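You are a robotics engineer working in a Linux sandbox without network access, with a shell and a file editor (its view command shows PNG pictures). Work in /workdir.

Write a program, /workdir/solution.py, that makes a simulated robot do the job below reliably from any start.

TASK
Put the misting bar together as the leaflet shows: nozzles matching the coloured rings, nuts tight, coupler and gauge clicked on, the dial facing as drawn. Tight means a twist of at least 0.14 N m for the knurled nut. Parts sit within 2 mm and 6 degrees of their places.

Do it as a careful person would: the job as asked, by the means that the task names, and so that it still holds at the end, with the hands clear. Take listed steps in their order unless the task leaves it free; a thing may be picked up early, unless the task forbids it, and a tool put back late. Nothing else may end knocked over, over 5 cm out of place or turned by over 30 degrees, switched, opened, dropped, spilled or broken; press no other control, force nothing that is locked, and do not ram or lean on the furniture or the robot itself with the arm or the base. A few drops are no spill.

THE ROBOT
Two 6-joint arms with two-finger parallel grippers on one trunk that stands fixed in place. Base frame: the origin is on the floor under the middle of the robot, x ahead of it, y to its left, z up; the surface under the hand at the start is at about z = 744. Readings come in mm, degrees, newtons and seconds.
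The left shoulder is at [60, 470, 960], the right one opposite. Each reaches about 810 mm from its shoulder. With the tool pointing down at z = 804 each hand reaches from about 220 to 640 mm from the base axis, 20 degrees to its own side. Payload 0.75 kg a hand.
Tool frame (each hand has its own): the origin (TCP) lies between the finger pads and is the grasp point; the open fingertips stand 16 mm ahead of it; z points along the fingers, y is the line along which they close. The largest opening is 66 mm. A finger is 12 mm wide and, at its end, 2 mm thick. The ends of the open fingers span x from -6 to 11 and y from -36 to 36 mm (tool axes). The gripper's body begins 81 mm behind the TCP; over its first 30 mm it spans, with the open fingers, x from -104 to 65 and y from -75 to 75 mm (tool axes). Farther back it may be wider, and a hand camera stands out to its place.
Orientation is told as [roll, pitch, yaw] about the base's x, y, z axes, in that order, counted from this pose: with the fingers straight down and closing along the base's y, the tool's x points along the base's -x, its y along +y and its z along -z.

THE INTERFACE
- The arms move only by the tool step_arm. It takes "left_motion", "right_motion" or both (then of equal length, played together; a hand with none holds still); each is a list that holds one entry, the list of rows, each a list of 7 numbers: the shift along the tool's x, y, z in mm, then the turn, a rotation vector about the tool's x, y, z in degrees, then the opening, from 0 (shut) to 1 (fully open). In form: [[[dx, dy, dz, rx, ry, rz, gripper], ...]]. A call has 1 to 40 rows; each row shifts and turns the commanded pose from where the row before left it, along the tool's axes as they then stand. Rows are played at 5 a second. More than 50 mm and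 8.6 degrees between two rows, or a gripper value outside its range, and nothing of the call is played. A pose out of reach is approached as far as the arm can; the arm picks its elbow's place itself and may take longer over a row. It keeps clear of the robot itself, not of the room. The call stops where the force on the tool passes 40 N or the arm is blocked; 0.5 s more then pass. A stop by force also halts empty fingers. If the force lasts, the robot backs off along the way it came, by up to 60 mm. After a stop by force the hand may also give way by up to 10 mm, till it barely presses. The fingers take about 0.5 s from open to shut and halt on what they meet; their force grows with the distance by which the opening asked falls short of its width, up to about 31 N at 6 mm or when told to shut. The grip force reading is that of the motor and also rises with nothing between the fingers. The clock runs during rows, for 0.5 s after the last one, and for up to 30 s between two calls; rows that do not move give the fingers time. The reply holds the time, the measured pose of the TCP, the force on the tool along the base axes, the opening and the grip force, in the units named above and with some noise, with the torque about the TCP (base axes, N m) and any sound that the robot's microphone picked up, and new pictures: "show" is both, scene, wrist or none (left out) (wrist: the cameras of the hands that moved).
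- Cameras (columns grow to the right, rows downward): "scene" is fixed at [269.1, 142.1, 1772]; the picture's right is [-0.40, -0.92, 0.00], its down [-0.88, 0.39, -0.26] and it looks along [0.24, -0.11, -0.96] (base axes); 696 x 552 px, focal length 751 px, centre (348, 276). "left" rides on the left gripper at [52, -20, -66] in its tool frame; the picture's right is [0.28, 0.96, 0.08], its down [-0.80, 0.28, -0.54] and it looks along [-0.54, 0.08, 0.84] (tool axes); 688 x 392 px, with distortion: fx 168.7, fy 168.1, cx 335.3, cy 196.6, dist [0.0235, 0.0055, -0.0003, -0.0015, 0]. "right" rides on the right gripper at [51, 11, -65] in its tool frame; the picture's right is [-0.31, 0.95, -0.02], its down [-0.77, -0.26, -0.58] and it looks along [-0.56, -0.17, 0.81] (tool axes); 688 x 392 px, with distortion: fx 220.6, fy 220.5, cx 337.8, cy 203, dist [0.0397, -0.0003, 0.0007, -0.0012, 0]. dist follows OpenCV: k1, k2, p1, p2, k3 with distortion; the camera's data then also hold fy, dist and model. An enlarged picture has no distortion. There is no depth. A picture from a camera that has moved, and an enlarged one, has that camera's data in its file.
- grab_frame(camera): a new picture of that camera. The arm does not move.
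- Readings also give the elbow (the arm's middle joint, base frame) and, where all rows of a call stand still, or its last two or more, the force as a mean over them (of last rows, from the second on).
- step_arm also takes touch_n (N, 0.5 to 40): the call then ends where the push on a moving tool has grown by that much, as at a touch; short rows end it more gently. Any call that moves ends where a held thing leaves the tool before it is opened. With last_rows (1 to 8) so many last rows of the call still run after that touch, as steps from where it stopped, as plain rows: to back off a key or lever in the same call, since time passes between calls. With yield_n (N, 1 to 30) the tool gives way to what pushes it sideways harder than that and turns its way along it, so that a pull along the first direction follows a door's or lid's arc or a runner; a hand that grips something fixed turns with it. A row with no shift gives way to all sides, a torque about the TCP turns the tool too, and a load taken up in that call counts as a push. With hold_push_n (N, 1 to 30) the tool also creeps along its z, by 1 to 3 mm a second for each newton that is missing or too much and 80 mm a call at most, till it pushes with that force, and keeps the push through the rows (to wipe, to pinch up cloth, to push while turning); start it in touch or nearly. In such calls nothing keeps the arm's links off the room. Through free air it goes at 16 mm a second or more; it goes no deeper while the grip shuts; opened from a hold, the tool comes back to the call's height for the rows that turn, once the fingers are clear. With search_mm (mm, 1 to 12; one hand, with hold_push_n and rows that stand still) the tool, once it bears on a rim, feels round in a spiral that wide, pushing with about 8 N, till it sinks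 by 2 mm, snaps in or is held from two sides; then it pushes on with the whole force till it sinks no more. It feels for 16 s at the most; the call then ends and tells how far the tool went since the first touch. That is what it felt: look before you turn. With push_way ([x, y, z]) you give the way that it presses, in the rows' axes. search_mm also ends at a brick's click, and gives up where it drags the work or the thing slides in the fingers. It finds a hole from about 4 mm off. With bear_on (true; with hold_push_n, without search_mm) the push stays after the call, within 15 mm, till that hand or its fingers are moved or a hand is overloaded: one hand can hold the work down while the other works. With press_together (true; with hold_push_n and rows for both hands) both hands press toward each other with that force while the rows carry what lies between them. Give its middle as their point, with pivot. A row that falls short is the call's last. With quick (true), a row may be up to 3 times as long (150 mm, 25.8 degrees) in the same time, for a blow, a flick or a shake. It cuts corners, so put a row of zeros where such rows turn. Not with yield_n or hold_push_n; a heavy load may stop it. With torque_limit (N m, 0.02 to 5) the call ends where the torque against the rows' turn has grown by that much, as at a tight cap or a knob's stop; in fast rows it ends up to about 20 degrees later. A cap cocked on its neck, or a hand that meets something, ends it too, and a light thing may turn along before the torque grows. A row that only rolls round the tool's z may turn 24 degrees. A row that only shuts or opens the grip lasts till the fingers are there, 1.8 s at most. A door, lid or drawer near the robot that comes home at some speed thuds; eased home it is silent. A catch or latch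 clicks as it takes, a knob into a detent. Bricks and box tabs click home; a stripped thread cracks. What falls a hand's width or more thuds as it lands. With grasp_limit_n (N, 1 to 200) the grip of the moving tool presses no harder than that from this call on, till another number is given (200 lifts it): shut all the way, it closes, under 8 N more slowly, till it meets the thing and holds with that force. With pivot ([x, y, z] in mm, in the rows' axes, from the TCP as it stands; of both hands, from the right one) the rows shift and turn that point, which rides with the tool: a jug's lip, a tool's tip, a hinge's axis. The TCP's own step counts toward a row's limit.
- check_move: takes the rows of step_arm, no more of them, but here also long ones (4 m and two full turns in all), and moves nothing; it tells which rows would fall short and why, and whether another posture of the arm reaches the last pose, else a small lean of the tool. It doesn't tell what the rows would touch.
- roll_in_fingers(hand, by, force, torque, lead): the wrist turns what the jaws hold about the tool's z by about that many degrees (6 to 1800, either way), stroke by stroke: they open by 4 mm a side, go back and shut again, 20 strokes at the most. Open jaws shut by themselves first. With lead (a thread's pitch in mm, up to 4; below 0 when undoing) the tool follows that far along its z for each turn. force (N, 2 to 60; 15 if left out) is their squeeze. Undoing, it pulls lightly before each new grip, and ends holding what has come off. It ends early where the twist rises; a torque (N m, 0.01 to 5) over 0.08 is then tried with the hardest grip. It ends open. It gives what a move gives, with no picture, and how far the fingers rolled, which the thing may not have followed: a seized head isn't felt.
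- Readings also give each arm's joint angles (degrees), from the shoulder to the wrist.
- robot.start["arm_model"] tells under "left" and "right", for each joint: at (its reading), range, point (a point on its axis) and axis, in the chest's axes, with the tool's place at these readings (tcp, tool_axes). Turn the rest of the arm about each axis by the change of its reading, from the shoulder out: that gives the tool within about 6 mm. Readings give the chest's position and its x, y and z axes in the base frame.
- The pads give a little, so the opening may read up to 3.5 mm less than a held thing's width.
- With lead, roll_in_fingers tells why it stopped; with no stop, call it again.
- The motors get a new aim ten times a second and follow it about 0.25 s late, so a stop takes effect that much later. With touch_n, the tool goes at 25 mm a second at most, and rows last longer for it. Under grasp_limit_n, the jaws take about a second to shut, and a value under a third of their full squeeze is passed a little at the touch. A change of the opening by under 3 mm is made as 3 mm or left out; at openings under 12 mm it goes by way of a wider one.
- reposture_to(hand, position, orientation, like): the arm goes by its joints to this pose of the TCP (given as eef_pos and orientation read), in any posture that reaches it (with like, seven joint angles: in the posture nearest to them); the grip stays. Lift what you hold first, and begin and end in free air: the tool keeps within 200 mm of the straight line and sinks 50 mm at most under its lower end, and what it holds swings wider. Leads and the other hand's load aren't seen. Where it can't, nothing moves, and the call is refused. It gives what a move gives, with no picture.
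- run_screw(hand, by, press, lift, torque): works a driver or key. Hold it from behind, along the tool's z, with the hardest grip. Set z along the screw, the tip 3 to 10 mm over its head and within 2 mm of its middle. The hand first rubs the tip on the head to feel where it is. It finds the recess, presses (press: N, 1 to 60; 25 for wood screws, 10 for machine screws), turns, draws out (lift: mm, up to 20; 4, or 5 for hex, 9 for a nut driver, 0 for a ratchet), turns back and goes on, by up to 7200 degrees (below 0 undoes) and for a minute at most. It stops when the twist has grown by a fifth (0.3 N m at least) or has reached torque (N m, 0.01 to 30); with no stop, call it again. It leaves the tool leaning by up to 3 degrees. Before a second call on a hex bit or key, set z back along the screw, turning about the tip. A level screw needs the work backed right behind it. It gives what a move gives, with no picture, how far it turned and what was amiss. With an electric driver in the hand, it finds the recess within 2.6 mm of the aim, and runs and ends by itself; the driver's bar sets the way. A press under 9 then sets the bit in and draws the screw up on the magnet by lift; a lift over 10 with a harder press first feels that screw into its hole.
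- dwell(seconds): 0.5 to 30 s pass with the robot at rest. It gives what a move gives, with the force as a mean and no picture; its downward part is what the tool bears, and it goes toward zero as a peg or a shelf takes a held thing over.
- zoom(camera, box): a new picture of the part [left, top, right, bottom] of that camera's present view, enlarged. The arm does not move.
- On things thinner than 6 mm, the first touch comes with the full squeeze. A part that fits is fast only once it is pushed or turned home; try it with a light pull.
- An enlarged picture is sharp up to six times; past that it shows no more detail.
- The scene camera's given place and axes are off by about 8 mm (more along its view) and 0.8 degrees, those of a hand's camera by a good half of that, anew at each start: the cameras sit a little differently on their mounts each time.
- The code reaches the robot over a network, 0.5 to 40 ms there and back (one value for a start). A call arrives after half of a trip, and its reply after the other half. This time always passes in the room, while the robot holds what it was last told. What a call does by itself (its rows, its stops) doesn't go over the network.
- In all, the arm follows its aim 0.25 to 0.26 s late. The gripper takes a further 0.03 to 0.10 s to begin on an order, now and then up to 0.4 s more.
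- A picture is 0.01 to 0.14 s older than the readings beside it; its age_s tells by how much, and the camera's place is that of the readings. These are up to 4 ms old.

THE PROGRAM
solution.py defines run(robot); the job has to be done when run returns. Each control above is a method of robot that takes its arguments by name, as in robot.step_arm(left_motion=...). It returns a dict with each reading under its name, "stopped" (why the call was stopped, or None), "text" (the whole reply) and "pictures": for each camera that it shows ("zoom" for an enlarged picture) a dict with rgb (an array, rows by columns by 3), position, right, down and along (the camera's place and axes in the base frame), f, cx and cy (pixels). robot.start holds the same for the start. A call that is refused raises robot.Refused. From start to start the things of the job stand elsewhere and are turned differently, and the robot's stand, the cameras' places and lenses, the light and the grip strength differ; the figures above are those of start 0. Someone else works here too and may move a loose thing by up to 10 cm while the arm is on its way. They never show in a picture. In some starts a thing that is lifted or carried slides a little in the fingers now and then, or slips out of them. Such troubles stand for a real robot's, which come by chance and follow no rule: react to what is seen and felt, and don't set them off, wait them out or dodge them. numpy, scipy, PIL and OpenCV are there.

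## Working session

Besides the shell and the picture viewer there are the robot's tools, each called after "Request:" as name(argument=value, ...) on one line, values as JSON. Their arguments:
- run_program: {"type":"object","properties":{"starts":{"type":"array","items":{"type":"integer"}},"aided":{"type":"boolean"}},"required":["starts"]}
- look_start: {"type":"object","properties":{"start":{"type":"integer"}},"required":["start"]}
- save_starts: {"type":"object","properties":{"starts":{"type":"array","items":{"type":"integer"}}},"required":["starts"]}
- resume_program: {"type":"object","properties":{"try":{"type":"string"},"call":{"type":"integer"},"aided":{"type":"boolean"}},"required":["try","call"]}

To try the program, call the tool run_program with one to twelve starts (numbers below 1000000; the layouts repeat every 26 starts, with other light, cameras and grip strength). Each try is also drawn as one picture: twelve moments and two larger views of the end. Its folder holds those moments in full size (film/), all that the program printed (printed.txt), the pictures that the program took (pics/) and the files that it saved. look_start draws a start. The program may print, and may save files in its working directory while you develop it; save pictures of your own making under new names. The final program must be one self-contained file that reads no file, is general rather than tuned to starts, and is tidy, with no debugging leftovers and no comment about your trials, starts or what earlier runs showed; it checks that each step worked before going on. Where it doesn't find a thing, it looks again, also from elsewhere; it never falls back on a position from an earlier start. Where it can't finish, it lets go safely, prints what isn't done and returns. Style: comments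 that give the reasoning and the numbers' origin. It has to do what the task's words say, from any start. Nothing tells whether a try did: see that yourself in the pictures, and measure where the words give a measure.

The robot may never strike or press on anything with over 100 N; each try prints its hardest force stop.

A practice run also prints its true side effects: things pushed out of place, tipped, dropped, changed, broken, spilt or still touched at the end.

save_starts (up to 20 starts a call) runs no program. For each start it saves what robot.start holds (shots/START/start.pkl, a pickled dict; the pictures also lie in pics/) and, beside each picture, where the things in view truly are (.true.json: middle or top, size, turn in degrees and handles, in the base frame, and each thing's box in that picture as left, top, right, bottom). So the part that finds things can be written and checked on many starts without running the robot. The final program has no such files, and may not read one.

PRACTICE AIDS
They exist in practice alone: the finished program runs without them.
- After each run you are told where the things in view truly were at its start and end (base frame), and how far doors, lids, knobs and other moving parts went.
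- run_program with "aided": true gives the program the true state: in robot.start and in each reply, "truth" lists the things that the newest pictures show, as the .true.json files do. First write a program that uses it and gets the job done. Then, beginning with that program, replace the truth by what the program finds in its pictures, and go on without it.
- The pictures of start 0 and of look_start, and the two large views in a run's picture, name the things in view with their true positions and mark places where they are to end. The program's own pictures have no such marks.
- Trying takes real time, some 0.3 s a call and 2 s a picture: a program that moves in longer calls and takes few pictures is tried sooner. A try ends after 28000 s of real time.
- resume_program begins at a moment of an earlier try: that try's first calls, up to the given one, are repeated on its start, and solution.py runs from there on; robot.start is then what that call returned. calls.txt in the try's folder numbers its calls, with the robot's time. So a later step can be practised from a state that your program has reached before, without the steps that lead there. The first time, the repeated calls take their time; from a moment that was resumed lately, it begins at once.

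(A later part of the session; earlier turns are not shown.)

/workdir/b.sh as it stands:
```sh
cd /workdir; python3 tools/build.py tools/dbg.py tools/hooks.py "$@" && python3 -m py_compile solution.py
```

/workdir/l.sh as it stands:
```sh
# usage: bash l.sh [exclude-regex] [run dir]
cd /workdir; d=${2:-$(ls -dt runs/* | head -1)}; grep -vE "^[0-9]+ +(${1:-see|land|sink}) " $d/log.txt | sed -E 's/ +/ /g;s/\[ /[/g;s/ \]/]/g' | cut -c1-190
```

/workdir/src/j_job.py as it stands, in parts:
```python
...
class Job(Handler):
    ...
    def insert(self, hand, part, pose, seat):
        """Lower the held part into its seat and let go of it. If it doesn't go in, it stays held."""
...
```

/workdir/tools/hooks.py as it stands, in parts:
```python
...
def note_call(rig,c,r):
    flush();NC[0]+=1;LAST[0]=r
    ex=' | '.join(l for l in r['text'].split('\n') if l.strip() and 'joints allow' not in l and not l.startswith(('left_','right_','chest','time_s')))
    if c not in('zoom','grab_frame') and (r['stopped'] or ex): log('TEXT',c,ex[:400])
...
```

```bash
cd /workdir && python3 - <<'EOF'
import sys;sys.path.insert(0,'tools');from sub import *
sub('tools/hooks.py',"'joints allow' not in l and","'joints allow' not in l and 'stops so far' not in l and")
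EOF
sed -i -E '/TEXT [a-z_]+ stops so far: [0-9]+, the hardest at [0-9]+ N$/d; s/stops so far: [0-9]+, the hardest at [0-9]+ N//' runs/032*/log.txt
bash l.sh 'see|land|sink|landed|BLOCKED' runs/032_start1 | awk '$1>=894' | cut -c1-150 | head -24; echo; for r in 1 0; do bash l.sh 'see|land|sink|landed|took|LEG|seated|BLOCKED' runs/032_start$r | awk '/SAVED tightening/{exit} 1' | grep -vE 'stroke|inserted.* -?[012]\.' | cut -c1-120; done
```

```text
894 seated True [-0.1 0.2 -0. 0.3 -0.6 0.]
894 SAVED coupler
894 LEG gauge [569. -208.7] right cost 12.0 to [310. -10. 745.8] lean [45.5 52.8]
901 took gauge 37.20 38.80
912 LEG gauge [308. -12.3] right cost 0.0 to 188 lean [0. 0.]
918 took gauge 16.80 19.20
922 slid gauge 0.52 0.80 [0.3 -0. 5.4 0.3 0.8 0.8]
930 inserted gauge 188 -0.03
931 press 12 [-1. 1.2 14.6]
932 press 18 [0.3 1.1 19.9]
933 TEXT step_arm heard: snap | 
933 press 24 [-5.2 -2.6 25.4]
938 slid gauge 0.61 0.84 [-2.8 -0.4 -5.7 -0.8 0.9 -0.3]
938 seated True [-2.8 -0.4 -5.7 -0.8 0.9 -0.3]
938 LEG gauge [484.1 -149.6] right cost 1.0 to 188 lean [1.2 0.]
945 took gauge 16.80 19.20
948 gone bar [485.6 35.4 745.7]
949 TEXT step_arm heard: thud | | stopped in row 29 (right hand): the held thing left the tool; the commanded pose is now the measured one
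991 UNFINISHED no gauge was found that could be brought to the bar

26 SAVED prep
94 inserted strainer -60 20.80
166 SAVED strainer
260 TEXT step_arm | stopped in row 1 (left hand): the force on the tool passed its limit at 40 N (the readings are from 
275 SAVED nozzle
400 SAVED nut
445 TEXT step_arm | stopped in row 12 (left hand): the torque grew by the amount asked; the commanded pose is now the me
446 nip 0.15 -0.70
447 nip 0.16 -0.50
448 nip 0.18 6.00
449 nip 0.22 3.20
450 nip 0.29 8.90
527 TEXT step_arm | stopped in row 31 (left hand): the torque grew by the amount asked; the commanded pose is now the me
528 nip 0.20 -3.40
529 nip 0.24 -1.60
530 nip 0.27 -0.10
531 nip 0.26 1.20
532 nip 0.28 1.60
649 TEXT step_arm | stopped in row 6 (left hand): the torque grew by the amount asked; the commanded pose is now the mea
650 nip 0.22 8.50
651 nip 0.13 6.30
652 nip 0.31 5.60
765 TEXT step_arm | stopped in row 20 (right hand): the torque grew by the amount asked; the commanded pose is now the m
766 nip 0.30 -1.80
767 nip 0.31 0.60
842 TEXT step_arm | stopped in row 17 (right hand): the torque grew by the amount asked; the commanded pose is now the m
843 nip 0.24 0.70
844 nip 0.27 0.70
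845 nip 0.28 1.90
26 SAVED prep
153 SAVED strainer
257 SAVED nozzle
388 SAVED nut
462 TEXT step_arm stopped in row 28 (left hand): the torque grew by the amount asked; the commanded pose is now the meas
463 nip 0.25 -2.00
464 nip 0.24 -1.50
465 nip 0.29 1.10
561 TEXT step_arm stopped in row 20 (left hand): the torque grew by the amount asked; the commanded pose is now the meas
562 nip 0.29 -1.60
563 nip 0.31 -0.90
674 TEXT step_arm stopped in row 13 (left hand): the torque grew by the amount asked; the commanded pose is now the meas
675 nip 0.23 -1.50
676 nip 0.28 0.50
797 TEXT step_arm stopped in row 14 (left hand): the torque grew by the amount asked; the commanded pose is now the meas
798 nip 0.27 -1.80
799 nip 0.27 0.60
800 nip 0.28 0.60
908 TEXT step_arm stopped in row 3 (right hand): the torque grew by the amount asked; the commanded pose is now the meas
909 nip 0.29 9.10
910 nip 0.29 8.80
```

```bash
cd /workdir && wc -l src/*.py tools/*.py exp/*.py
```

```text
    93 src/a_geometry.py
   108 src/b_shapes.py
    87 src/c_belief.py
   279 src/d_vision.py
   115 src/e_arm.py
   165 src/f_motion.py
   192 src/g_bench.py
   189 src/h_plan.py
   168 src/i_handling.py
   234 src/j_job.py
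    12 tools/build.py
     8 tools/dbg.py
    20 tools/hooks.py
    18 tools/mont.py
    15 tools/plot.py
     8 tools/sub.py
    47 exp/campose.py
    13 exp/chk.py
    37 exp/dims.py
    94 exp/eng.py
    17 exp/fitdims.py
    73 exp/fitdims2.py
    43 exp/fitfinger.py
    15 exp/grid.py
    30 exp/kinfit.py
    79 exp/lib0.py
    12 exp/off.py
     7 exp/ramps.py
     5 exp/ramps2.py
    35 exp/t_det.py
     2 exp/t_dump.py
     7 exp/t_far.py
    35 exp/t_fit.py
    23 exp/t_leaf.py
    22 exp/t_plan.py
     2 exp/t_prior.py
    12 exp/t_rack.py
    21 exp/x1.py
    21 exp/x2.py
     8 exp/x3.py
    50 exp/x4.py
    57 exp/x5.py
     9 exp/x6.py
    26 exp/x7.py
    17 exp/x8.py
    62 exp/x_base.py
    11 exp/x_joint.py
  2603 total
```

```bash
cd /workdir && cat src/j_job.py
```

```text
# ----------------------------------------------------------------------------------------------
# The job.
# ----------------------------------------------------------------------------------------------

STEPS = ("strainer", "nozzle", "nut", "tightening", "coupler", "gauge")  # the leaflet's order

# Heights over its seat at which a part first meets what it goes on, and at which it is safely on.
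ENTRY = {"strainer": (22, 10), "nozzle": (6, 3), "nut": (28, 4), "coupler": (16, 6), "gauge": (16, 6)}
PITCH = 2.15  # of the nuts, from their sinking
JOSTLE = (1.5, 1.5, 0, 0, 0, 0.5)  # the loose bar moves about this much when it is worked on

# One carry of a part: the tool's poses at both ends, and the seat or the place on the table.
Leg = collections.namedtuple("Leg", "hand part width start end place seat")


class Unfinished(Exception):
    """A step can't be done."""


class Seat:
    """One place on the bar that is to get a part."""

    def __init__(self, kind, x):
        self.kind, self.x = kind, x
        self.part, self.tight = None, False
        self.step = kind.split()[-1]
        self.place = shift(x, 0, SEAT_HEIGHT[self.step])


class Job(Handler):
    def __init__(self, robot):
        super().__init__(robot)
        self.seats = [Seat(kind, x) for kinds in (["strainer"] * 5, NOZZLES, ["nut"] * 5) for kind, x in zip(kinds, PORT_X)]
        self.seats += [Seat(kind, x) for kind, x in STUB_X.items()]
        self.table_outline = None

    def stack(self, seat):
        return [other.part for other in self.seats if other.x == seat.x and other.part]

    def spare(self, seats):
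        """The parts that are still to be fitted to these seats."""
        fitted = [seat.part for seat in self.seats]
        return [part for part in self.parts if part not in fitted and any(part.kind == seat.kind for seat in seats)]

    def reach_seat(self, seat):
        # The fingertips end just above the port, nearer than the terrain's margins allow.
        place = self.bar.pose() @ shift(z=5 * (seat.step == "strainer")) @ seat.place
        return Reach(self.hands, seat.kind, place, self.terrain(*self.stack(seat)))

    def relays(self, part):
        """Places at which a part can be set down on its way: roomy spots among the other things."""
        terrain = self.terrain(part)
        spots = np.array([spot for spot in itertools.product(*(np.arange(*r, 15.0) for r in WORK_AREA))
                          if cv2.pointPolygonTest(self.table_outline, spot, False) > 0])
        spans = np.array([norm(spots - hand.base[:2, 3], axis=1) for hand in self.hands])
        room = terrain.room(spots)
        merit = np.minimum(room, 75) - 0.25 * np.maximum(spans.max(0) - 570, 0) - np.maximum(spans.min(0) - 580, 0)
        tips = {0, min(RESTS[part.kind], key=lambda tip: norm(spin("x", tip)[2, 1:3] - part.pose()[2, 1:3]))}
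        relays = []
        for _ in range(8):
            best = merit.argmax()
            merit[norm(spots - spots[best], axis=1) < 70] = -np.inf
            for tip in tips:
                if room[best] > (28 if tip == 0 else 65 if part.kind == "gauge" else 42):
                    headings = np.arange(0, 360, 45) if tip or part.kind == "gauge" else [0]
                    places = shift(*spots[best], self.level()) @ spin("z", headings) @ resting(part.kind, tip)
                    relays += [Reach(self.hands, part.kind, place, terrain) for place in places]
        return relays

    def plan(self, seats):
        """Pair parts with seats; for the easiest pair that can be served, give the next leg."""
        held = [part for hand in self.hands for part in self.held_by(hand)]
        parts = held or [part for part in self.spare(seats) if part.known]
        starts = [None if held else Reach(self.hands, part.kind, part.pose(), self.terrain(part)) for part in parts]
        taking = [start.costs if start else holding_costs(self.hands, part) for start, part in zip(starts, parts)]
        goals = [self.reach_seat(seat) for seat in seats]
        costs = np.array([[min((first + goal.costs).min(), first.min() + goal.costs.min() + RELAY_COST, 50)
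                           + 1000 * (part.kind != seat.kind) for seat, goal in zip(seats, goals)]
                          for part, first in zip(parts, taking)]).reshape(len(parts), len(seats))
        for p, s in sorted(zip(*linear_sum_assignment(costs)), key=lambda pair: costs[pair]):
            cost, hand, grasp, stop = first_leg(taking[p], goals[s], [])
            if cost > costs[p, s] + 1 and np.isfinite(taking[p].min() + goals[s].costs.min()):
                cost, hand, grasp, stop = first_leg(taking[p], goals[s], self.relays(parts[p]))
            if np.isfinite(cost):
                log("LEG", parts[p].kind, parts[p].pose()[:2, 3], self.hands[hand].side, "cost %.1f" % cost, "to", seats[s].x if stop is goals[s] else stop.place[:3, 3], "lean", np.degrees(np.arccos(-np.array([starts[p].poses[hand, grasp, 2, 2] if starts[p] else 0, stop.poses[hand, grasp, 2, 2]]).clip(-1, 1))))  # DBG
                return Leg(self.hands[hand], parts[p], grasps(parts[p].kind)[1][grasp],
                           None if held else starts[p].poses[hand, grasp], stop.poses[hand, grasp],
                           stop.place, seats[s] if stop is goals[s] else None)
        raise Unfinished(f"no {seats[0].kind} was found that could be brought to the bar")

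    def click_on(self, hand, clicks):
        """Press harder and harder until one more click is heard. Push fits take up to about 25 N."""
        for push in (12, 18, 24, 30, 30):
            if self.clicks == clicks:
                hand.press([hand.aim] * 6, push)
                log("press", push, hand.force)  # DBG
        return self.clicks > clicks

    def insert(self, hand, part, pose, seat):
        """Lower the held part into its seat and let go of it. If it doesn't go in, it stays held."""
        entry, enough = ENTRY[seat.step]
        self.travel(hand, shift(z=entry + 30) @ pose)
        self.look(hand)
        if not self.bar.known:
            return
        goal = self.aim_held(hand, part, self.bar.pose() @ seat.place)
        if norm(difference(goal, pose)) > 20:
            log("far from plan", difference(goal, pose))  # DBG
            return
        clicks = self.clicks
        hand.land(shift(z=entry + 6) @ goal)
        left = hand.sink(goal)
        log("inserted", seat.kind, seat.x, left)  # DBG
        self.bar.blur(JOSTLE)
        if left > enough:
            self.lift(hand)
            return
        fast = seat.step not in STUB_X or self.click_on(hand, clicks)
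        part.attach(self.bar, seat.place, (0.6, 0.6, 0.5, 1.5, 1.5, 3 * (part.kind == "gauge")))
        self.let_go(hand)
        if seat.step in STUB_X:
            hand.settle()
        if self.inspect(hand, part, seat) and fast:
            seat.part = part

    def inspect(self, hand, part, seat):
        """Whether a part that was just let go sits in its seat. If it isn't seen there, it counts
        as gone only if it turns up elsewhere, since the hand felt it go in."""
        self.look(hand)
        seen = self.bar.known and self.measure(self.close_up(hand, part), part, slide=(2, 2, 6, 8, 8, 10))
        miss = difference(part.local(), seat.place)
        log("seated", seen, miss)  # DBG
        if seen:
            return norm(miss[:3]) < 3 and norm(miss[3:5]) < 8
        part.parent = None
        self.scan()
        if part.known:
            return False
        part.attach(self.bar, seat.place, (0.6, 0.6, 0.5, 1.5, 1.5, 0))
        return True

    def bring(self, seats):
        """Get a part one leg nearer to one of these empty seats."""
        self.search([self.bar] + self.spare(seats))
        if not self.bar.known:
            raise Unfinished("the bar wasn't found")
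        leg = self.plan(seats)
        if leg.start is None or self.take(leg.hand, leg.part, leg.start, leg.width):
            if leg.seat:
                self.insert(leg.hand, leg.part, leg.end, leg.seat)
            else:
                self.set_down(leg.hand, leg.part, leg.end, leg.place)

    def screw(self, seat):
        """Give a nut one stroke. It is tight once it is seen to be down and resists the turn."""
        self.search([self.bar])
        nut = seat.part

        def place():
            return self.bar.pose() @ shift(seat.x, 0, nut.local()[2, 3])

        hand, stroke = best_stroke(self.hands, place(), self.terrain(*self.stack(seat)))
        if not hand or not self.bar.known:
            raise Unfinished("a nut can't be reached for turning")
        planned, width = place(), HOLDS["nut"][1]
        hand.opening = width + PLAY
        self.travel(hand, shift(z=HOVER) @ planned @ stroke[0])
        picture = self.look(hand)
        if not self.bar.known or norm(difference(place(), planned)) > 12:
            return
        self.measure(picture, nut)
        height = nut.local()[2, 3]
        log("stroke", seat.x, hand.side, 5 * len(stroke) - 5, "nut", height, "bar", self.bar.pose()[:2, 3], heading(self.bar.pose()[:3, 0]))  # DBG
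        hand.land(place() @ stroke[0])
        hand.grip(0)
        if abs(hand.width - width) < 4:
            turned, stiff = self.twist(hand, place() @ stroke)
            nut.attach(self.bar, shift(seat.x, 0, height - PITCH * turned / 360), (0.3, 0.3, 0.8, 0.5, 0.5, 0))
            seat.tight = stiff and nut.local()[2, 3] < NUT_HOME + 1.2 and self.nip_up(hand)
            self.bar.blur(JOSTLE)
        self.let_go(hand)
        hand.settle()

    def twist(self, hand, poses):
        """Turn a nut through these true tool poses. Gives how far it went, and whether it then
        resisted. The light push starts the thread and keeps the bar from being lifted."""
        joints = np.array([hand.joints_at(hand.reading_for(pose)) for pose in poses])
        aims = hand.base @ links(joints + hand.joints_at(hand.aim) - joints[0])[-1]
        stiff = False
        try:
            hand.press(aims[1:], 3, torque_limit=0.12)  # a free nut takes next to nothing
        except Blocked as stop:
            stiff = "torque" in str(stop)
        return 5 * norm(joints - hand.joints, axis=1).argmin(), stiff

    def nip_up(self, hand):
        """Go on in small turns until the twist is well over the 0.14 N m that the task asks for: the
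        reading includes up to 0.1 N m of friction. Much more would turn the bar on the table."""
        for step in range(6):
            pivot = shift(*apply(hand.pose(), PAD))
            hand.press([pivot @ spin("z", -4) @ inverse(pivot) @ hand.aim], 6)
            log("nip", hand.torque[2], hand.force[2])  # DBG
            if step and hand.torque[2] > 0.27:
                return True
        return False

    def undone(self, step):
        if step == "tightening":
            return [seat for seat in self.seats if seat.step == "nut" and not seat.tight]
        return [seat for seat in self.seats if seat.step == step and not seat.part]

    def do_step(self, step):
        """Work at one of the leaflet's steps until it is done. Every move begins with a new look and
        a new plan, so one that went wrong is simply followed by another."""
        tries = collections.Counter()
        while seats := self.undone(step):
            tries[len(seats)] += 1
            if tries[len(seats)] > (40 if step == "tightening" else 14):
                raise Unfinished(f"the {step} step didn't succeed after many tries")
            try:
                if step == "tightening":
                    self.screw(seats[0])
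                else:
                    self.bring(seats)
            except Blocked as stop:
                log("BLOCKED", stop)  # DBG
                self.recover()
        save(self, step)  # DBG

    def prepare(self):
        self.survey()
        self.search(self.things)
        self.table_outline = cv2.convexHull(np.array([t.pose()[:2, 3] for t in self.known()], np.float32))
        save(self, "prep")  # DBG
```

```bash
cd /workdir && cat src/i_handling.py
```

```text
# ----------------------------------------------------------------------------------------------
# Handling: going somewhere, looking round, taking a part and putting it down.
# ----------------------------------------------------------------------------------------------

HOVER = 40  # height from which a hand looks before it goes down
SLIDE = (2.5, 0.2, 2.5, 1, 7, 1)  # how a part can shift between the flat pads, in the tool's axes


def round_about(point, radius):
    return point + radius * np.r_[np.eye(3), -np.eye(3)]


class Handler(Bench):
    def held_by(self, hand):
        return [part for part in self.parts if part.parent is hand]

    def terrain(self, *without):
        """The obstacles, leaving out the given things and whatever a hand holds."""
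        return Terrain(self.level(), [t for t in self.known() if t not in without and t.parent not in self.hands])

    def travel(self, hand, goal, park_other=True):
        """Go up, across and down to a true pose, no higher than the things on the way ask for. The
        last stretch always leads down, to take up the backlash."""
        if park_other:
            self.park(self.hands[hand is self.hands[0]])
        terrain, end = self.terrain(), hand.reading_for(goal)
        held = [apply(part.local(), surface(part.pieces, 6)) for part in self.held_by(hand)]
        points = np.concatenate([hand_points(hand, round(max(hand.width, hand.opening), -1))] + held)
        to_true = inverse(end) @ goal
        sag = shift(z=-max(hand.backlash(end), hand.backlash(hand.aim)))
        for top in max(hand.reading[2, 3], end[2, 3] + hand.backlash(end)) + np.arange(0, 260, 15):
            rise, fall = (shift(z=max(top - pose[2, 3], 0)) @ pose for pose in (hand.aim, end))
            if not terrain.crowding(sag @ hand.swing(rise, fall, 0.25) @ to_true, points).any():
                break
        hand.play(line(hand.aim, difference(rise, hand.aim), 20) + hand.swing(rise, fall)
                  + line(fall, difference(end, fall), 20))

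    def park(self, hand):
        """Draw a hand back to above its own side of the table."""
        place = hand.base @ shift(200, 0, 90) @ DOWN
        if norm(hand.pose()[:3, 3] - place[:3, 3]) > 40:
            self.travel(hand, place, park_other=False)

    def look(self, hand):
        picture = self.picture(hand.camera)
        self.review(picture)
        return picture

    def look_down_on(self, hand, point, height, bearing=0, fallen=True):
        """Review the table from above a point, with the camera facing about this way from the arm."""
        point = np.r_[point[:2], self.level()]
        turns = np.arange(-90, 91, 15)
        facing = spin("z", heading(point - hand.base[:3, 3]) + turns)[:, None]
        poses = shift(*point) @ facing @ spin("y", np.arange(-50, 21, 10)) @ DOWN @ shift(z=-height)
        costs = pose_costs(hand, shift(z=-30) @ poses, OPEN, self.terrain()) + ((turns[:, None] - bearing) / 45) ** 2
        costs += strain(hand, poses) + np.where(self.leaflet.known or poses[..., 0, 3] < 480, 0, np.inf)
        if np.isfinite(costs.min()):
            hand.opening = 0 if self.held_by(hand) else OPEN
            self.travel(hand, poses.reshape(-1, 4, 4)[costs.argmin()])
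            self.review(self.picture(hand.camera), fallen)

    def scan(self, fallen=True):
        """Look for missing things with the scene camera, at need in enlarged parts."""
        patches = [round_about((x, y, self.level()), 230) for x in (380, 640) for y in (0, -380, 380)]
        for points in [None] + patches:
            if self.missing():
                for hand in self.hands:
                    self.park(hand)
                self.discover(self.picture(self.scene, points), fallen)

    def survey(self):
        """First look round. Several views with each hand also tell how its arm truly stands."""
        for hand in self.hands:
            hand.settle()
        self.scan(fallen=False)
        for hand in self.hands:
            side = np.sign(hand.base[1, 3])
            middle = self.bar.pose()[1, 3] if self.bar.known else 0
            for x, y, bearing in ((400, np.clip(middle * side + 60, 60, 300), 50), (330, 150, -40), (450, 330, 0)):
                self.look_down_on(hand, (x, y * side), 200, bearing * side, fallen=False)
            for opening in (40, OPEN):
                hand.grip(opening)
                tips = apply(hand.pose(), [(0, -45, 16), (0, 45, 16), (0, 0, -20), (10, 0, 30)])
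                self.measure(self.picture(hand.camera, tips), hand.fingers)

    def search(self, wanted):
        """Look from more and more places until the wanted things are found."""
        def lacking():
            return not all(thing.known for thing in wanted)

        if lacking():
            self.scan()
        for y, x in itertools.product((150, -150, 450, -450), (340, 600)):
            for hand in sorted(self.hands, key=lambda h: abs(h.base[1, 3] - y)):
                if lacking():
                    self.look_down_on(hand, (x, y), 190)

    def close_up(self, hand, part):
        """A picture of a part. A nut is enlarged less, or its shiny knurl would fray the outline."""
        return self.picture(hand.camera, round_about(part.corners().mean(0), 50 if part.kind in ("nut", "gauge") else 35))

    def lift(self, hand):
        hand.nudge(UP * (25 + hand.backlash(hand.aim)))

    def let_go(self, hand):
        hand.grip(hand.width + 1 + PLAY)
        self.lift(hand)

    def take(self, hand, part, pose, width):
        """Take a part with the planned tool pose. Gives False if the plan has to be made anew."""
        planned = part.pose()
        hand.opening = width + PLAY
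        self.travel(hand, shift(z=HOVER) @ pose)
        picture = self.look(hand)
        if part.parent is self.table and Fit(picture, part, self.in_sight()).support < 0.75:
            part.parent = None  # from afar it may have been taken to rest in the wrong way
            self.discover(picture)
        if not part.known or norm(difference(part.pose(), planned)) > 12:
            return False
        hand.land(off_table(part.pose() @ inverse(planned) @ pose, hand.opening, self.level()))
        hand.grip(0)
        log("took", part.kind, hand.width, width)  # DBG
        if not -5 < hand.width - width < 2:  # the pads give by up to 3.5 mm
            hand.grip(width + PLAY)
            self.lift(hand)
            self.look(hand)
            return False
        held = inverse(hand.pose()) @ part.pose()
        centre = apply(held @ inverse(planned) @ pose, PAD)
        part.attach(hand, shift(y=-centre[1]) @ held, (0.8, 0.4, 0.8, 1.5, 2, 1.5))
        self.lift(hand)
        return True

    def aim_held(self, hand, part, place):
        """Measure how the part sits in the fingers; gives the tool pose that brings it to a place.
        A round part may have any heading there."""
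        self.measure(self.close_up(hand, part), part, slide=SLIDE)
        now = part.pose()
        if part.kind != "gauge":
            place = frame(turn(aligning(now[:3, 2], place[:3, 2])) @ now[:3, :3], place[:3, 3])
        return place @ inverse(part.local())

    def set_down(self, hand, part, pose, place):
        """Put the held part on the table."""
        self.travel(hand, shift(z=HOVER) @ pose)
        self.look(hand)
        goal = off_table(self.aim_held(hand, part, place), hand.width, self.level())
        hand.land(shift(z=6) @ goal)
        hand.sink(goal)
        x, y, _ = part.pose()[:3, 3] - place[:3, 3]
        lies = place[2, 2] < 0.9
        part.attach(self.table, shift(x, y, -self.level()) @ place, (2, 2, 0.5 * lies, 2 * lies, 2 * lies, 5))
        self.let_go(hand)
        self.look(hand)

    def recover(self):
        """After a stop: note a part that has gone from the fingers, and get the hands free."""
        for hand in self.hands:
            for part in self.held_by(hand):
                hand.grip(0)
                if hand.width < 5:
                    part.parent = None
            if not self.held_by(hand) and hand.opening == 0:
                hand.grip(hand.width + PLAY)
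            with contextlib.suppress(Blocked):
                if hand.pose()[2, 3] < self.level() + 150:
                    self.lift(hand)
            hand.settle()
```

```bash
cd /workdir && cat src/f_motion.py src/h_plan.py
```

```text
class Blocked(Exception):
    """A move that should have been free was stopped."""


def eased(count):
    """Shares of a way, row by row, that start and end slowly."""
    return (1 - np.cos(np.linspace(0, np.pi, int(count) + 2)[1:])) / 2


def line(start, by, pace=12):
    """Poses along a straight nudge, about `pace` mm apart."""
    by = np.pad(np.asarray(by, float), (0, 6 - len(by)))
    return [nudged(start, by * share) for share in eased(max(norm(by[:3]) / pace, norm(by[3:]) / 4))]


class Hand(Arm):
    """An arm that can be moved. The robot never tells the pose it is commanded to, and rows count
    from that pose, so `aim` keeps track of it."""

    RANGE = np.array([(-174, -103, 3, -174, 3, -174), (174, 69.8, 177, 174, 125, 174)])

    def __init__(self, rig, side):
        super().__init__(rig.belief, side, rig.robot.start)
        self.rig = rig
        self.aim = self.reading.copy()
        self.opening = OPEN

    def joints_at(self, aims):
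        return solve(inverse(self.base) @ aims)

    def swing(self, start, end, pace=1.0):
        """Aims that lead from one to another with all joints turning evenly."""
        start, end = self.joints_at(start), self.joints_at(end)
        poses = links(np.linspace(start, end, 21))[-1]
        steps = np.array([difference(b, a) for a, b in zip(poses, poses[1:])])
        rows = 20 * max(norm(steps[:, :3], axis=1).max() / 30, norm(steps[:, 3:], axis=1).max() / 5.2)
        return list(self.base @ links(start + np.outer(eased(rows / pace + 1), end - start))[-1])

    def row_to(self, pose):
        # The robot rounds rows to 0.1 mm and 0.01 degrees.
        step = inverse(self.aim) @ pose
        move, twist = step[:3, 3].round(1), turn_vector(step[:3, :3]).round(2)
        self.aim = self.aim @ frame(turn(twist), move)
        return [*move.tolist(), *twist.tolist(), min(float(self.opening) / OPEN, 1.0)]

    def play(self, aims, **options):
        """Go through the aims, a row each, kept within the joints' ranges and a row's limits."""
        rows = []
        for aim in self.base @ links(self.joints_at(np.array(aims)).clip(*self.RANGE))[-1]:
            start, by = self.aim, difference(aim, self.aim)
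            count = int(max(norm(by[:3]) / 49, norm(by[3:]) / 8.4)) + 1
            rows += [self.row_to(nudged(start, by * (k + 1) / count)) for k in range(count)]
        for first in range(0, len(rows), 40):
            reply = self.rig.call("step_arm", **{self.side + "_motion": [rows[first:first + 40]]}, **options)
            if reply["stopped"] or "out of reach" in reply["text"]:
                self.aim = self.reading.copy()
                raise Blocked(reply["stopped"] or "a pose was out of reach")
        return reply

    def nudge(self, by, pace=12):
        return self.play(line(self.aim, by, pace))

    def grip(self, opening):
        self.opening = opening
        self.rig.call("step_arm", **{self.side + "_motion": [[self.row_to(self.aim)] * 2]})

    def settle(self):
        """Make the aim known after the robot has shifted it by itself: a move by the joints, even
        to where the hand already is, sets the aim outright."""
        self.aim = self.reading.copy()
        orientation = Rotation.from_matrix((self.aim @ DOWN)[:3, :3]).as_euler("xyz", degrees=True)
        with contextlib.suppress(Blocked):
            self.rig.call("reposture_to", hand=self.side, position=self.aim[:3, 3].tolist(),
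                          orientation=orientation.tolist(), like=self.angles.tolist())

    def press(self, aims, push, **options):
        """Go through the aims while bearing straight down with `push` newtons."""
        self.play(aims, hold_push_n=push, push_way=(-self.pose()[2, :3]).tolist(), **options)

    def backlash(self, pose):
        """So far the aim has to come down before a hand that has risen to this pose follows it."""
        return 8 + 3.4 * RAD * norm(pose[:2, 3] - self.base[:2, 3])

    def correction(self, goal, turn=False):
        """The nudge that should bring the tool down to a true pose, given the joints' friction."""
        by = difference(goal, self.pose()) * np.repeat([1, turn], 3)
        lead = self.aim[:3, 3] - self.reading[:3, 3]
        out, across = spin("z", self.joints[0])[:3, :2].T
        # The waist only starts once its aim leads by about 0.12 degrees.
        side = np.sign(by[:3] @ across) * across
        if by[:3] @ side > 0.4:
            by[:3] += side * max(0, 0.12 * RAD * norm(self.reading[:2, 3] - self.base[:2, 3]) - lead @ side)
        # Going in or out, shoulder and elbow work against each other. The one that has to reverse
        # sticks, and the tool drops; so no more of that is asked than the descent makes up for.
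        outward, downward = self.joints_at(shift(*np.c_[out, -UP]) @ self.reading)[:, 1] - self.joints[1]
        limit = max(-by[2], 1) * max(downward / max(outward, 1e-3), 0.6 * (self.joints[2] > 70))
        by[:3] += out * (np.clip(by[:3] @ out, -limit, limit) - by[:3] @ out)
        return by

    def land(self, goal):
        """Come down on a true pose in shrinking steps; that is good to about a millimetre. Always
        sinking keeps the friction on one side. Only the first step turns, as turns shake the wrist."""
        for attempt in range(3):
            error = difference(goal, self.pose())
            if attempt or norm(error[3:]) > 3:
                aim = nudged(self.aim, error)
                aim[2, 3] = self.reading_for(goal)[2, 3] + 25 + self.backlash(goal)
                self.play(line(self.aim, difference(aim, self.aim), 20) + line(aim, -self.backlash(goal) * UP))
            for step, share in enumerate((0.35, 0.35, 0, 0)):
                error = difference(goal, self.pose())
                log("  land", self.side, error, (self.aim - self.reading)[:3, 3], self.joints[2])  # DBG
                if error[2] < -1.5:
                    self.nudge(self.correction(shift(z=-error[2] * share) @ goal, turn=step == 0), 6)
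            error = difference(goal, self.pose())
            log("  landed", attempt, error)  # DBG
            if norm(error[:2]) < 2.8 and error[2] < 4:
                break

    def sink(self, goal, push=5):
        """Go down to a true pose until something bears the hand with `push` newtons. Gives the
        height that is left."""
        free = min(self.force[2], 3)
        for _ in range(20):
            height = self.pose()[2, 3] - goal[2, 3]
            if height < 0.6 or self.force[2] > max(free, 1.5) + push:
                break
            self.nudge(self.correction(shift(z=max(height - 4.5, -1)) @ goal)[:3] * (0.6, 0.6, 1), 3)
            log("  sink", difference(self.pose(), goal), (self.aim - self.reading)[:3, 3], self.force)  # DBG
        return self.pose()[2, 3] - goal[2, 3]


class Rig:
    def __init__(self, robot):
        self.robot, self.belief = robot, Belief()
        self.clicks = 0  # how many have been heard
        self.hands = [Hand(self, side) for side in ("left", "right")]
        self.scene = Camera(self.belief, "scene", None, robot.start, np.eye(4), (8, 8, 10, 0.7, 0.7, 0.7))

    def call(self, control, **arguments):
        try:
            reply = getattr(self.robot, control)(**arguments)
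        except self.robot.Refused as refusal:
            log("REFUSED", refusal)  # DBG
            raise Blocked(refusal) from refusal
        self.clicks += any(line.startswith("heard") and ("snap" in line or "click" in line)
                           for line in reply["text"].splitlines())
        note_call(self, control, reply)  # DBG
        if "left_eef_pos" in reply:
            for hand in self.hands:
                hand.read(reply)
        return reply

    def picture(self, camera, points=None):
        """The camera's whole view, or as much of it as shows the points, enlarged."""
        if points is None:
            return Picture(self.call("grab_frame", camera=camera.name)["pictures"][camera.name], camera)
        lens = camera.lens
        size = np.array(lens["rgb"].shape[1::-1])
        seen = apply(inverse(camera.pose()), points)
        pixels = seen[:, :2] / np.maximum(seen[:, 2:], 1) * lens["f"] + (lens["cx"], lens["cy"])
        low, high = pixels.min(0).clip(0, size), pixels.max(0).clip(0, size)
        half = size / 2 * np.clip(((high - low + 16) / size).max(), 1 / 6, 1)  # sharp up to six times
        middle = ((low + high) / 2).clip(half, size - half)
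        box = np.r_[middle - half, middle + half].round().tolist()
        return Picture(self.call("zoom", camera=camera.name, box=box)["pictures"]["zoom"], camera)
# ----------------------------------------------------------------------------------------------
# Planning. Pointing straight down, a hand reaches only 600 mm from its shoulder; much of the work
# lies farther out and needs a leaning tool. Every tool pose gets a cost for its lean, for joints
# near their limits and for closeness to other things; the cost is infinite where it won't do.
# ----------------------------------------------------------------------------------------------

PAD = np.array([3, 0, 10.7])  # middle of the largest circle in a fingertip's face
MOST_LEAN = 58  # beyond this the hand's camera hangs lower than the fingertips
RELAY_COST = 5  # of setting a part down on the way and taking it anew

# The joints' ranges, less room for corrections. Elbow and wrist are kept from going straight.
JOINT_LOW, JOINT_HIGH = np.array([(-110, -90, 28, -150, 12, -169), (110, 69, 160, 150, 120, 169)])
JOINT_COMFORT = (20, 6, 35, 50, 12, 30)

# For round parts: the height on the part down to which the fingertips go, and its width there.
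HOLDS = {"strainer": (22.7, 17.8), "nut": (2.5, 31.6), "coupler": (6, 25.6), **dict.fromkeys(NOZZLES, (3.9, 13.5))}
PLAY = 14  # by so much the fingers open wider than a part


@functools.cache
def grasps(kind):
    """Tool poses in the part's frame, and the part's width between the fingers for each."""
    if kind == "gauge":
        def family(places, turns, leans):
            return (places @ spin("z", turns)[:, None] @ spin("y", leans)).reshape(-1, 4, 4)

        # Across the head's rim (away from the stem), across its faces, or across the socket.
        families = [family(GAUGE_HEAD, np.r_[50:131:20, -130:-49:20], np.r_[0:360:10]),
                    family(shift(*GAUGE_HEAD[:3, 3]), (0, 180), np.r_[-50:51:10]),
                    family(shift(z=11), np.r_[0:360:15], np.r_[75:150:10, -145:-74:10])]
        poses, widths = np.concatenate(families), np.repeat((38.8, 19.2, 25.6), [len(f) for f in families])
    else:
        leans = np.arange(-120, 121, 5)
        floor, width = HOLDS[kind]
        tip = np.interp(np.abs(leans), (0, 25, 60, 90), (5.5, 7.6, 7.6, 5))  # lowest corner, from PAD
        poses, widths = shift(z=floor + tip) @ spin("y", leans), np.full(len(leans), width)
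    return poses @ DOWN @ shift(*-PAD), widths


def alike(kind):
    """The turns that leave a part looking the same."""
    return spin("z", [0] if kind == "gauge" else np.arange(0, 360, 10))


def off_table(poses, width, level):
    """The tool poses, raised by up to 3 mm where the fingertips would touch the table."""
    tips = np.array([(x, side * (width / 2 + 1.6), 16.2, 1) for x in (-1.7, 8.3) for side in (-1, 1)])
    return shift(z=np.clip(level + 1.2 - (poses[..., 2, :] @ tips.T).min(-1), 0, 3)) @ poses


def surface(pieces, spacing):
    """Points spread over the faces of some pieces."""
    shares = np.array([(a, b, 24 - a - b) for a in range(25) for b in range(25 - a)]) / 24
    points = np.concatenate([piece.corners for piece in pieces] + [
        (shares @ piece.corners[ConvexHull(piece.corners).simplices]).reshape(-1, 3) for piece in pieces])
    return points[np.unique(np.floor(points / spacing), axis=0, return_index=True)[1]]


@functools.cache
def hand_points(hand, width):
    """The outside of a hand: fingers, camera, rail, motor housing and wrist."""
    fingers = fingers_shape(width)
    camera = block("black", (-12, 15), (-16, 16), (-28, 0), shift(*hand.camera.place[:3, 3]))
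    return np.r_[surface(fingers[:2], 7), surface(fingers[2:] + [camera], 13), surface(SHAPES["gripper"], 22)]


class Terrain:
    """Height map of all that a hand has to keep clear of, grown by a few margins."""

    CELL, CORNER, SIZE = 1.5, np.array([50, -1000]), (700, 1340)
    MARGINS = {1.5: np.inf, 3: 3, 6: 1, 10.5: 0.4}  # cost of coming nearer than so many mm

    def __init__(self, level, things):
        self.level = level
        self.heights = np.full(self.SIZE, level, np.float32)
        self.heights[:self.cells((180, 0))[0]] = 835  # the plate that carries the arms
        solids = [apply(thing.pose(), piece.corners) for thing in things for piece in thing.pieces]
        for corners in sorted(solids, key=lambda solid: solid[:, 2].max()):
            plan = cv2.convexHull(self.cells(corners)[:, ::-1].copy())
            cv2.fillConvexPoly(self.heights, plan, float(corners[:, 2].max()))
        self.grown = []
        for margin in self.MARGINS:
            disc = cv2.getStructuringElement(cv2.MORPH_ELLIPSE, (2 * round(margin / self.CELL) + 1,) * 2)
            grown = cv2.dilate(self.heights, disc)
            self.grown.append((grown + margin * (grown > level + 1)).ravel())

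    def cells(self, points):
        cells = (np.asarray(points)[..., :2] - self.CORNER) / self.CELL + 0.5
        return cells.clip(0, np.subtract(self.SIZE, 1)).astype(np.int32)

    def crowding(self, poses, points):
        """For each pose, the cost of how near the points that ride on it come to anything."""
        world = points @ poses[:, :3, :3].swapaxes(1, 2) + poses[:, None, :3, 3]
        cells = self.cells(world)
        cells = cells[..., 0] * self.SIZE[1] + cells[..., 1]
        touches = [(world[..., 2] < grown[cells]).any(1) for grown in self.grown]
        return np.select(touches, list(self.MARGINS.values()))

    def room(self, points):
        """Distance from each point on the table to the nearest thing."""
        room = cv2.distanceTransform((self.heights < self.level + 1).astype(np.uint8), cv2.DIST_L2, 5)
        return room[tuple(self.cells(points).T)] * self.CELL


def joints_for(hand, poses):
    """About what the motors read at these true poses, taking the sag of a stretched arm."""
    return solve(inverse(hand.parent.pose()) @ poses) - hand.errors(gravity_torques((0, 50, 60, 0, 45, 0)))


def strain(hand, poses):
    joints = joints_for(hand, poses)
    margins = np.minimum(joints - JOINT_LOW, JOINT_HIGH - joints) / JOINT_COMFORT
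    return np.where(margins < 0, np.inf, np.maximum(1 - margins, 0) ** 2) @ (1, 1, 2, 1, 1, 1)


def pose_costs(hand, poses, width, terrain):
    """Cost of each of a stack of tool poses, with the fingers open this wide."""
    lean = np.arccos(np.clip(-poses[..., 2, 2], -1, 1)) / RAD
    skew = np.arcsin(np.clip(poses[..., 2, 1], -1, 1)) / RAD  # one finger lower than the other
    costs = np.where((lean < MOST_LEAN) & (np.abs(skew) < 42), (lean / 45) ** 2 + (skew / 25) ** 2, np.inf)
    good = np.isfinite(costs)
    costs[good] += strain(hand, poses[good])
    good = np.isfinite(costs)
    costs[good] += terrain.crowding(poses[good], hand_points(hand, width))
    return costs


class Reach:
    """For a part at one place: the cheapest tool pose for each hand and grasp, and its cost."""

    def __init__(self, hands, kind, place, terrain):
        self.place = place
        holds, widths = grasps(kind)
        poses = place @ alike(kind)[:, None] @ holds
        costs = np.zeros((len(hands),) + poses.shape[:2])
        for width in set(widths):
            same = widths == width
            poses[:, same] = off_table(poses[:, same], width + PLAY, terrain.level)
            for number, hand in enumerate(hands):
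                costs[number][:, same] = pose_costs(hand, poses[:, same], width + PLAY, terrain)
        for number, hand in enumerate(hands):
            # A camera that looks along the part's axis can't see whether the part has tipped.
            sight = (holds @ hand.camera.place)[:, :3, 3] - blob_centre(kind)
            costs[number] += 2 * (np.abs(sight[:, 2]) > np.cos(24 * RAD) * norm(sight, axis=1))
        self.costs, self.poses = costs.min(1), poses[costs.argmin(1), np.arange(len(holds))]


def holding_costs(hands, part):
    """A Reach's costs for a held part: only the hand and the grasp that it is in are to be had."""
    holds, widths = grasps(part.kind)
    hold = inverse(part.local())
    rows = slice(0 if part.kind == "gauge" else 2, 3)
    misfit = norm((holds - hold)[:, rows] * (1, 1, 1, 0.01), axis=(1, 2)) + np.abs(widths - part.parent.width)
    costs = np.full((len(hands), len(holds)), np.inf)
    costs[hands.index(part.parent), misfit.argmin()] = 0
    return costs


def first_leg(taking, goal, relays):
    """Cheapest way for a part, given the costs of taking it, by up to three relays to the goal. Gives
    the whole cost, and for its first leg the numbers of the hand and the grasp and where it ends."""
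    stops = [goal] + relays
    costs = np.array([stop.costs for stop in stops])
    onward = np.r_[0, np.full(len(relays), np.inf)][:, None, None]
    for _ in range(3):
        onward[1:] = RELAY_COST + (costs[1:] + (costs + onward).min(0)).min((1, 2), keepdims=True)
    total = taking + costs + onward
    stop, hand, grasp = np.unravel_index(total.argmin(), total.shape)
    return total.min(), hand, grasp, stops[stop]


def best_stroke(hands, place, terrain):
    """The hand, and its poses in a nut's frame, for a long clockwise turn of the nut. A leaning tool
    has to swing round the nut, which its reach allows for about a third of a turn."""
    holds, widths = grasps("nut")
    strokes = spin("z", np.arange(720, 0, -5))[:, None] @ holds
    best = 0, None, None
    for hand in hands:
        possible = np.isfinite(pose_costs(hand, place @ strokes, widths[0] + PLAY, terrain))
        elbows = joints_for(hand, place @ strokes)[..., 2]
        lengths = np.zeros(len(holds), int)
        for last in range(len(strokes)):
            # Where a stroke begins the hand has to land, which goes badly with a straight elbow.
            lengths = (lengths + 1) * (possible[last] & (elbows[last] > np.where(lengths, 38, 50)))
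            merits = lengths * -holds[:, 2, 2] ** 3 * (lengths > 3)
            grasp = merits.argmax()
            if merits[grasp] > best[0]:
                best = merits[grasp], hand, strokes[last + 1 - lengths[grasp]:last + 1, grasp]
    return best[1:]
```

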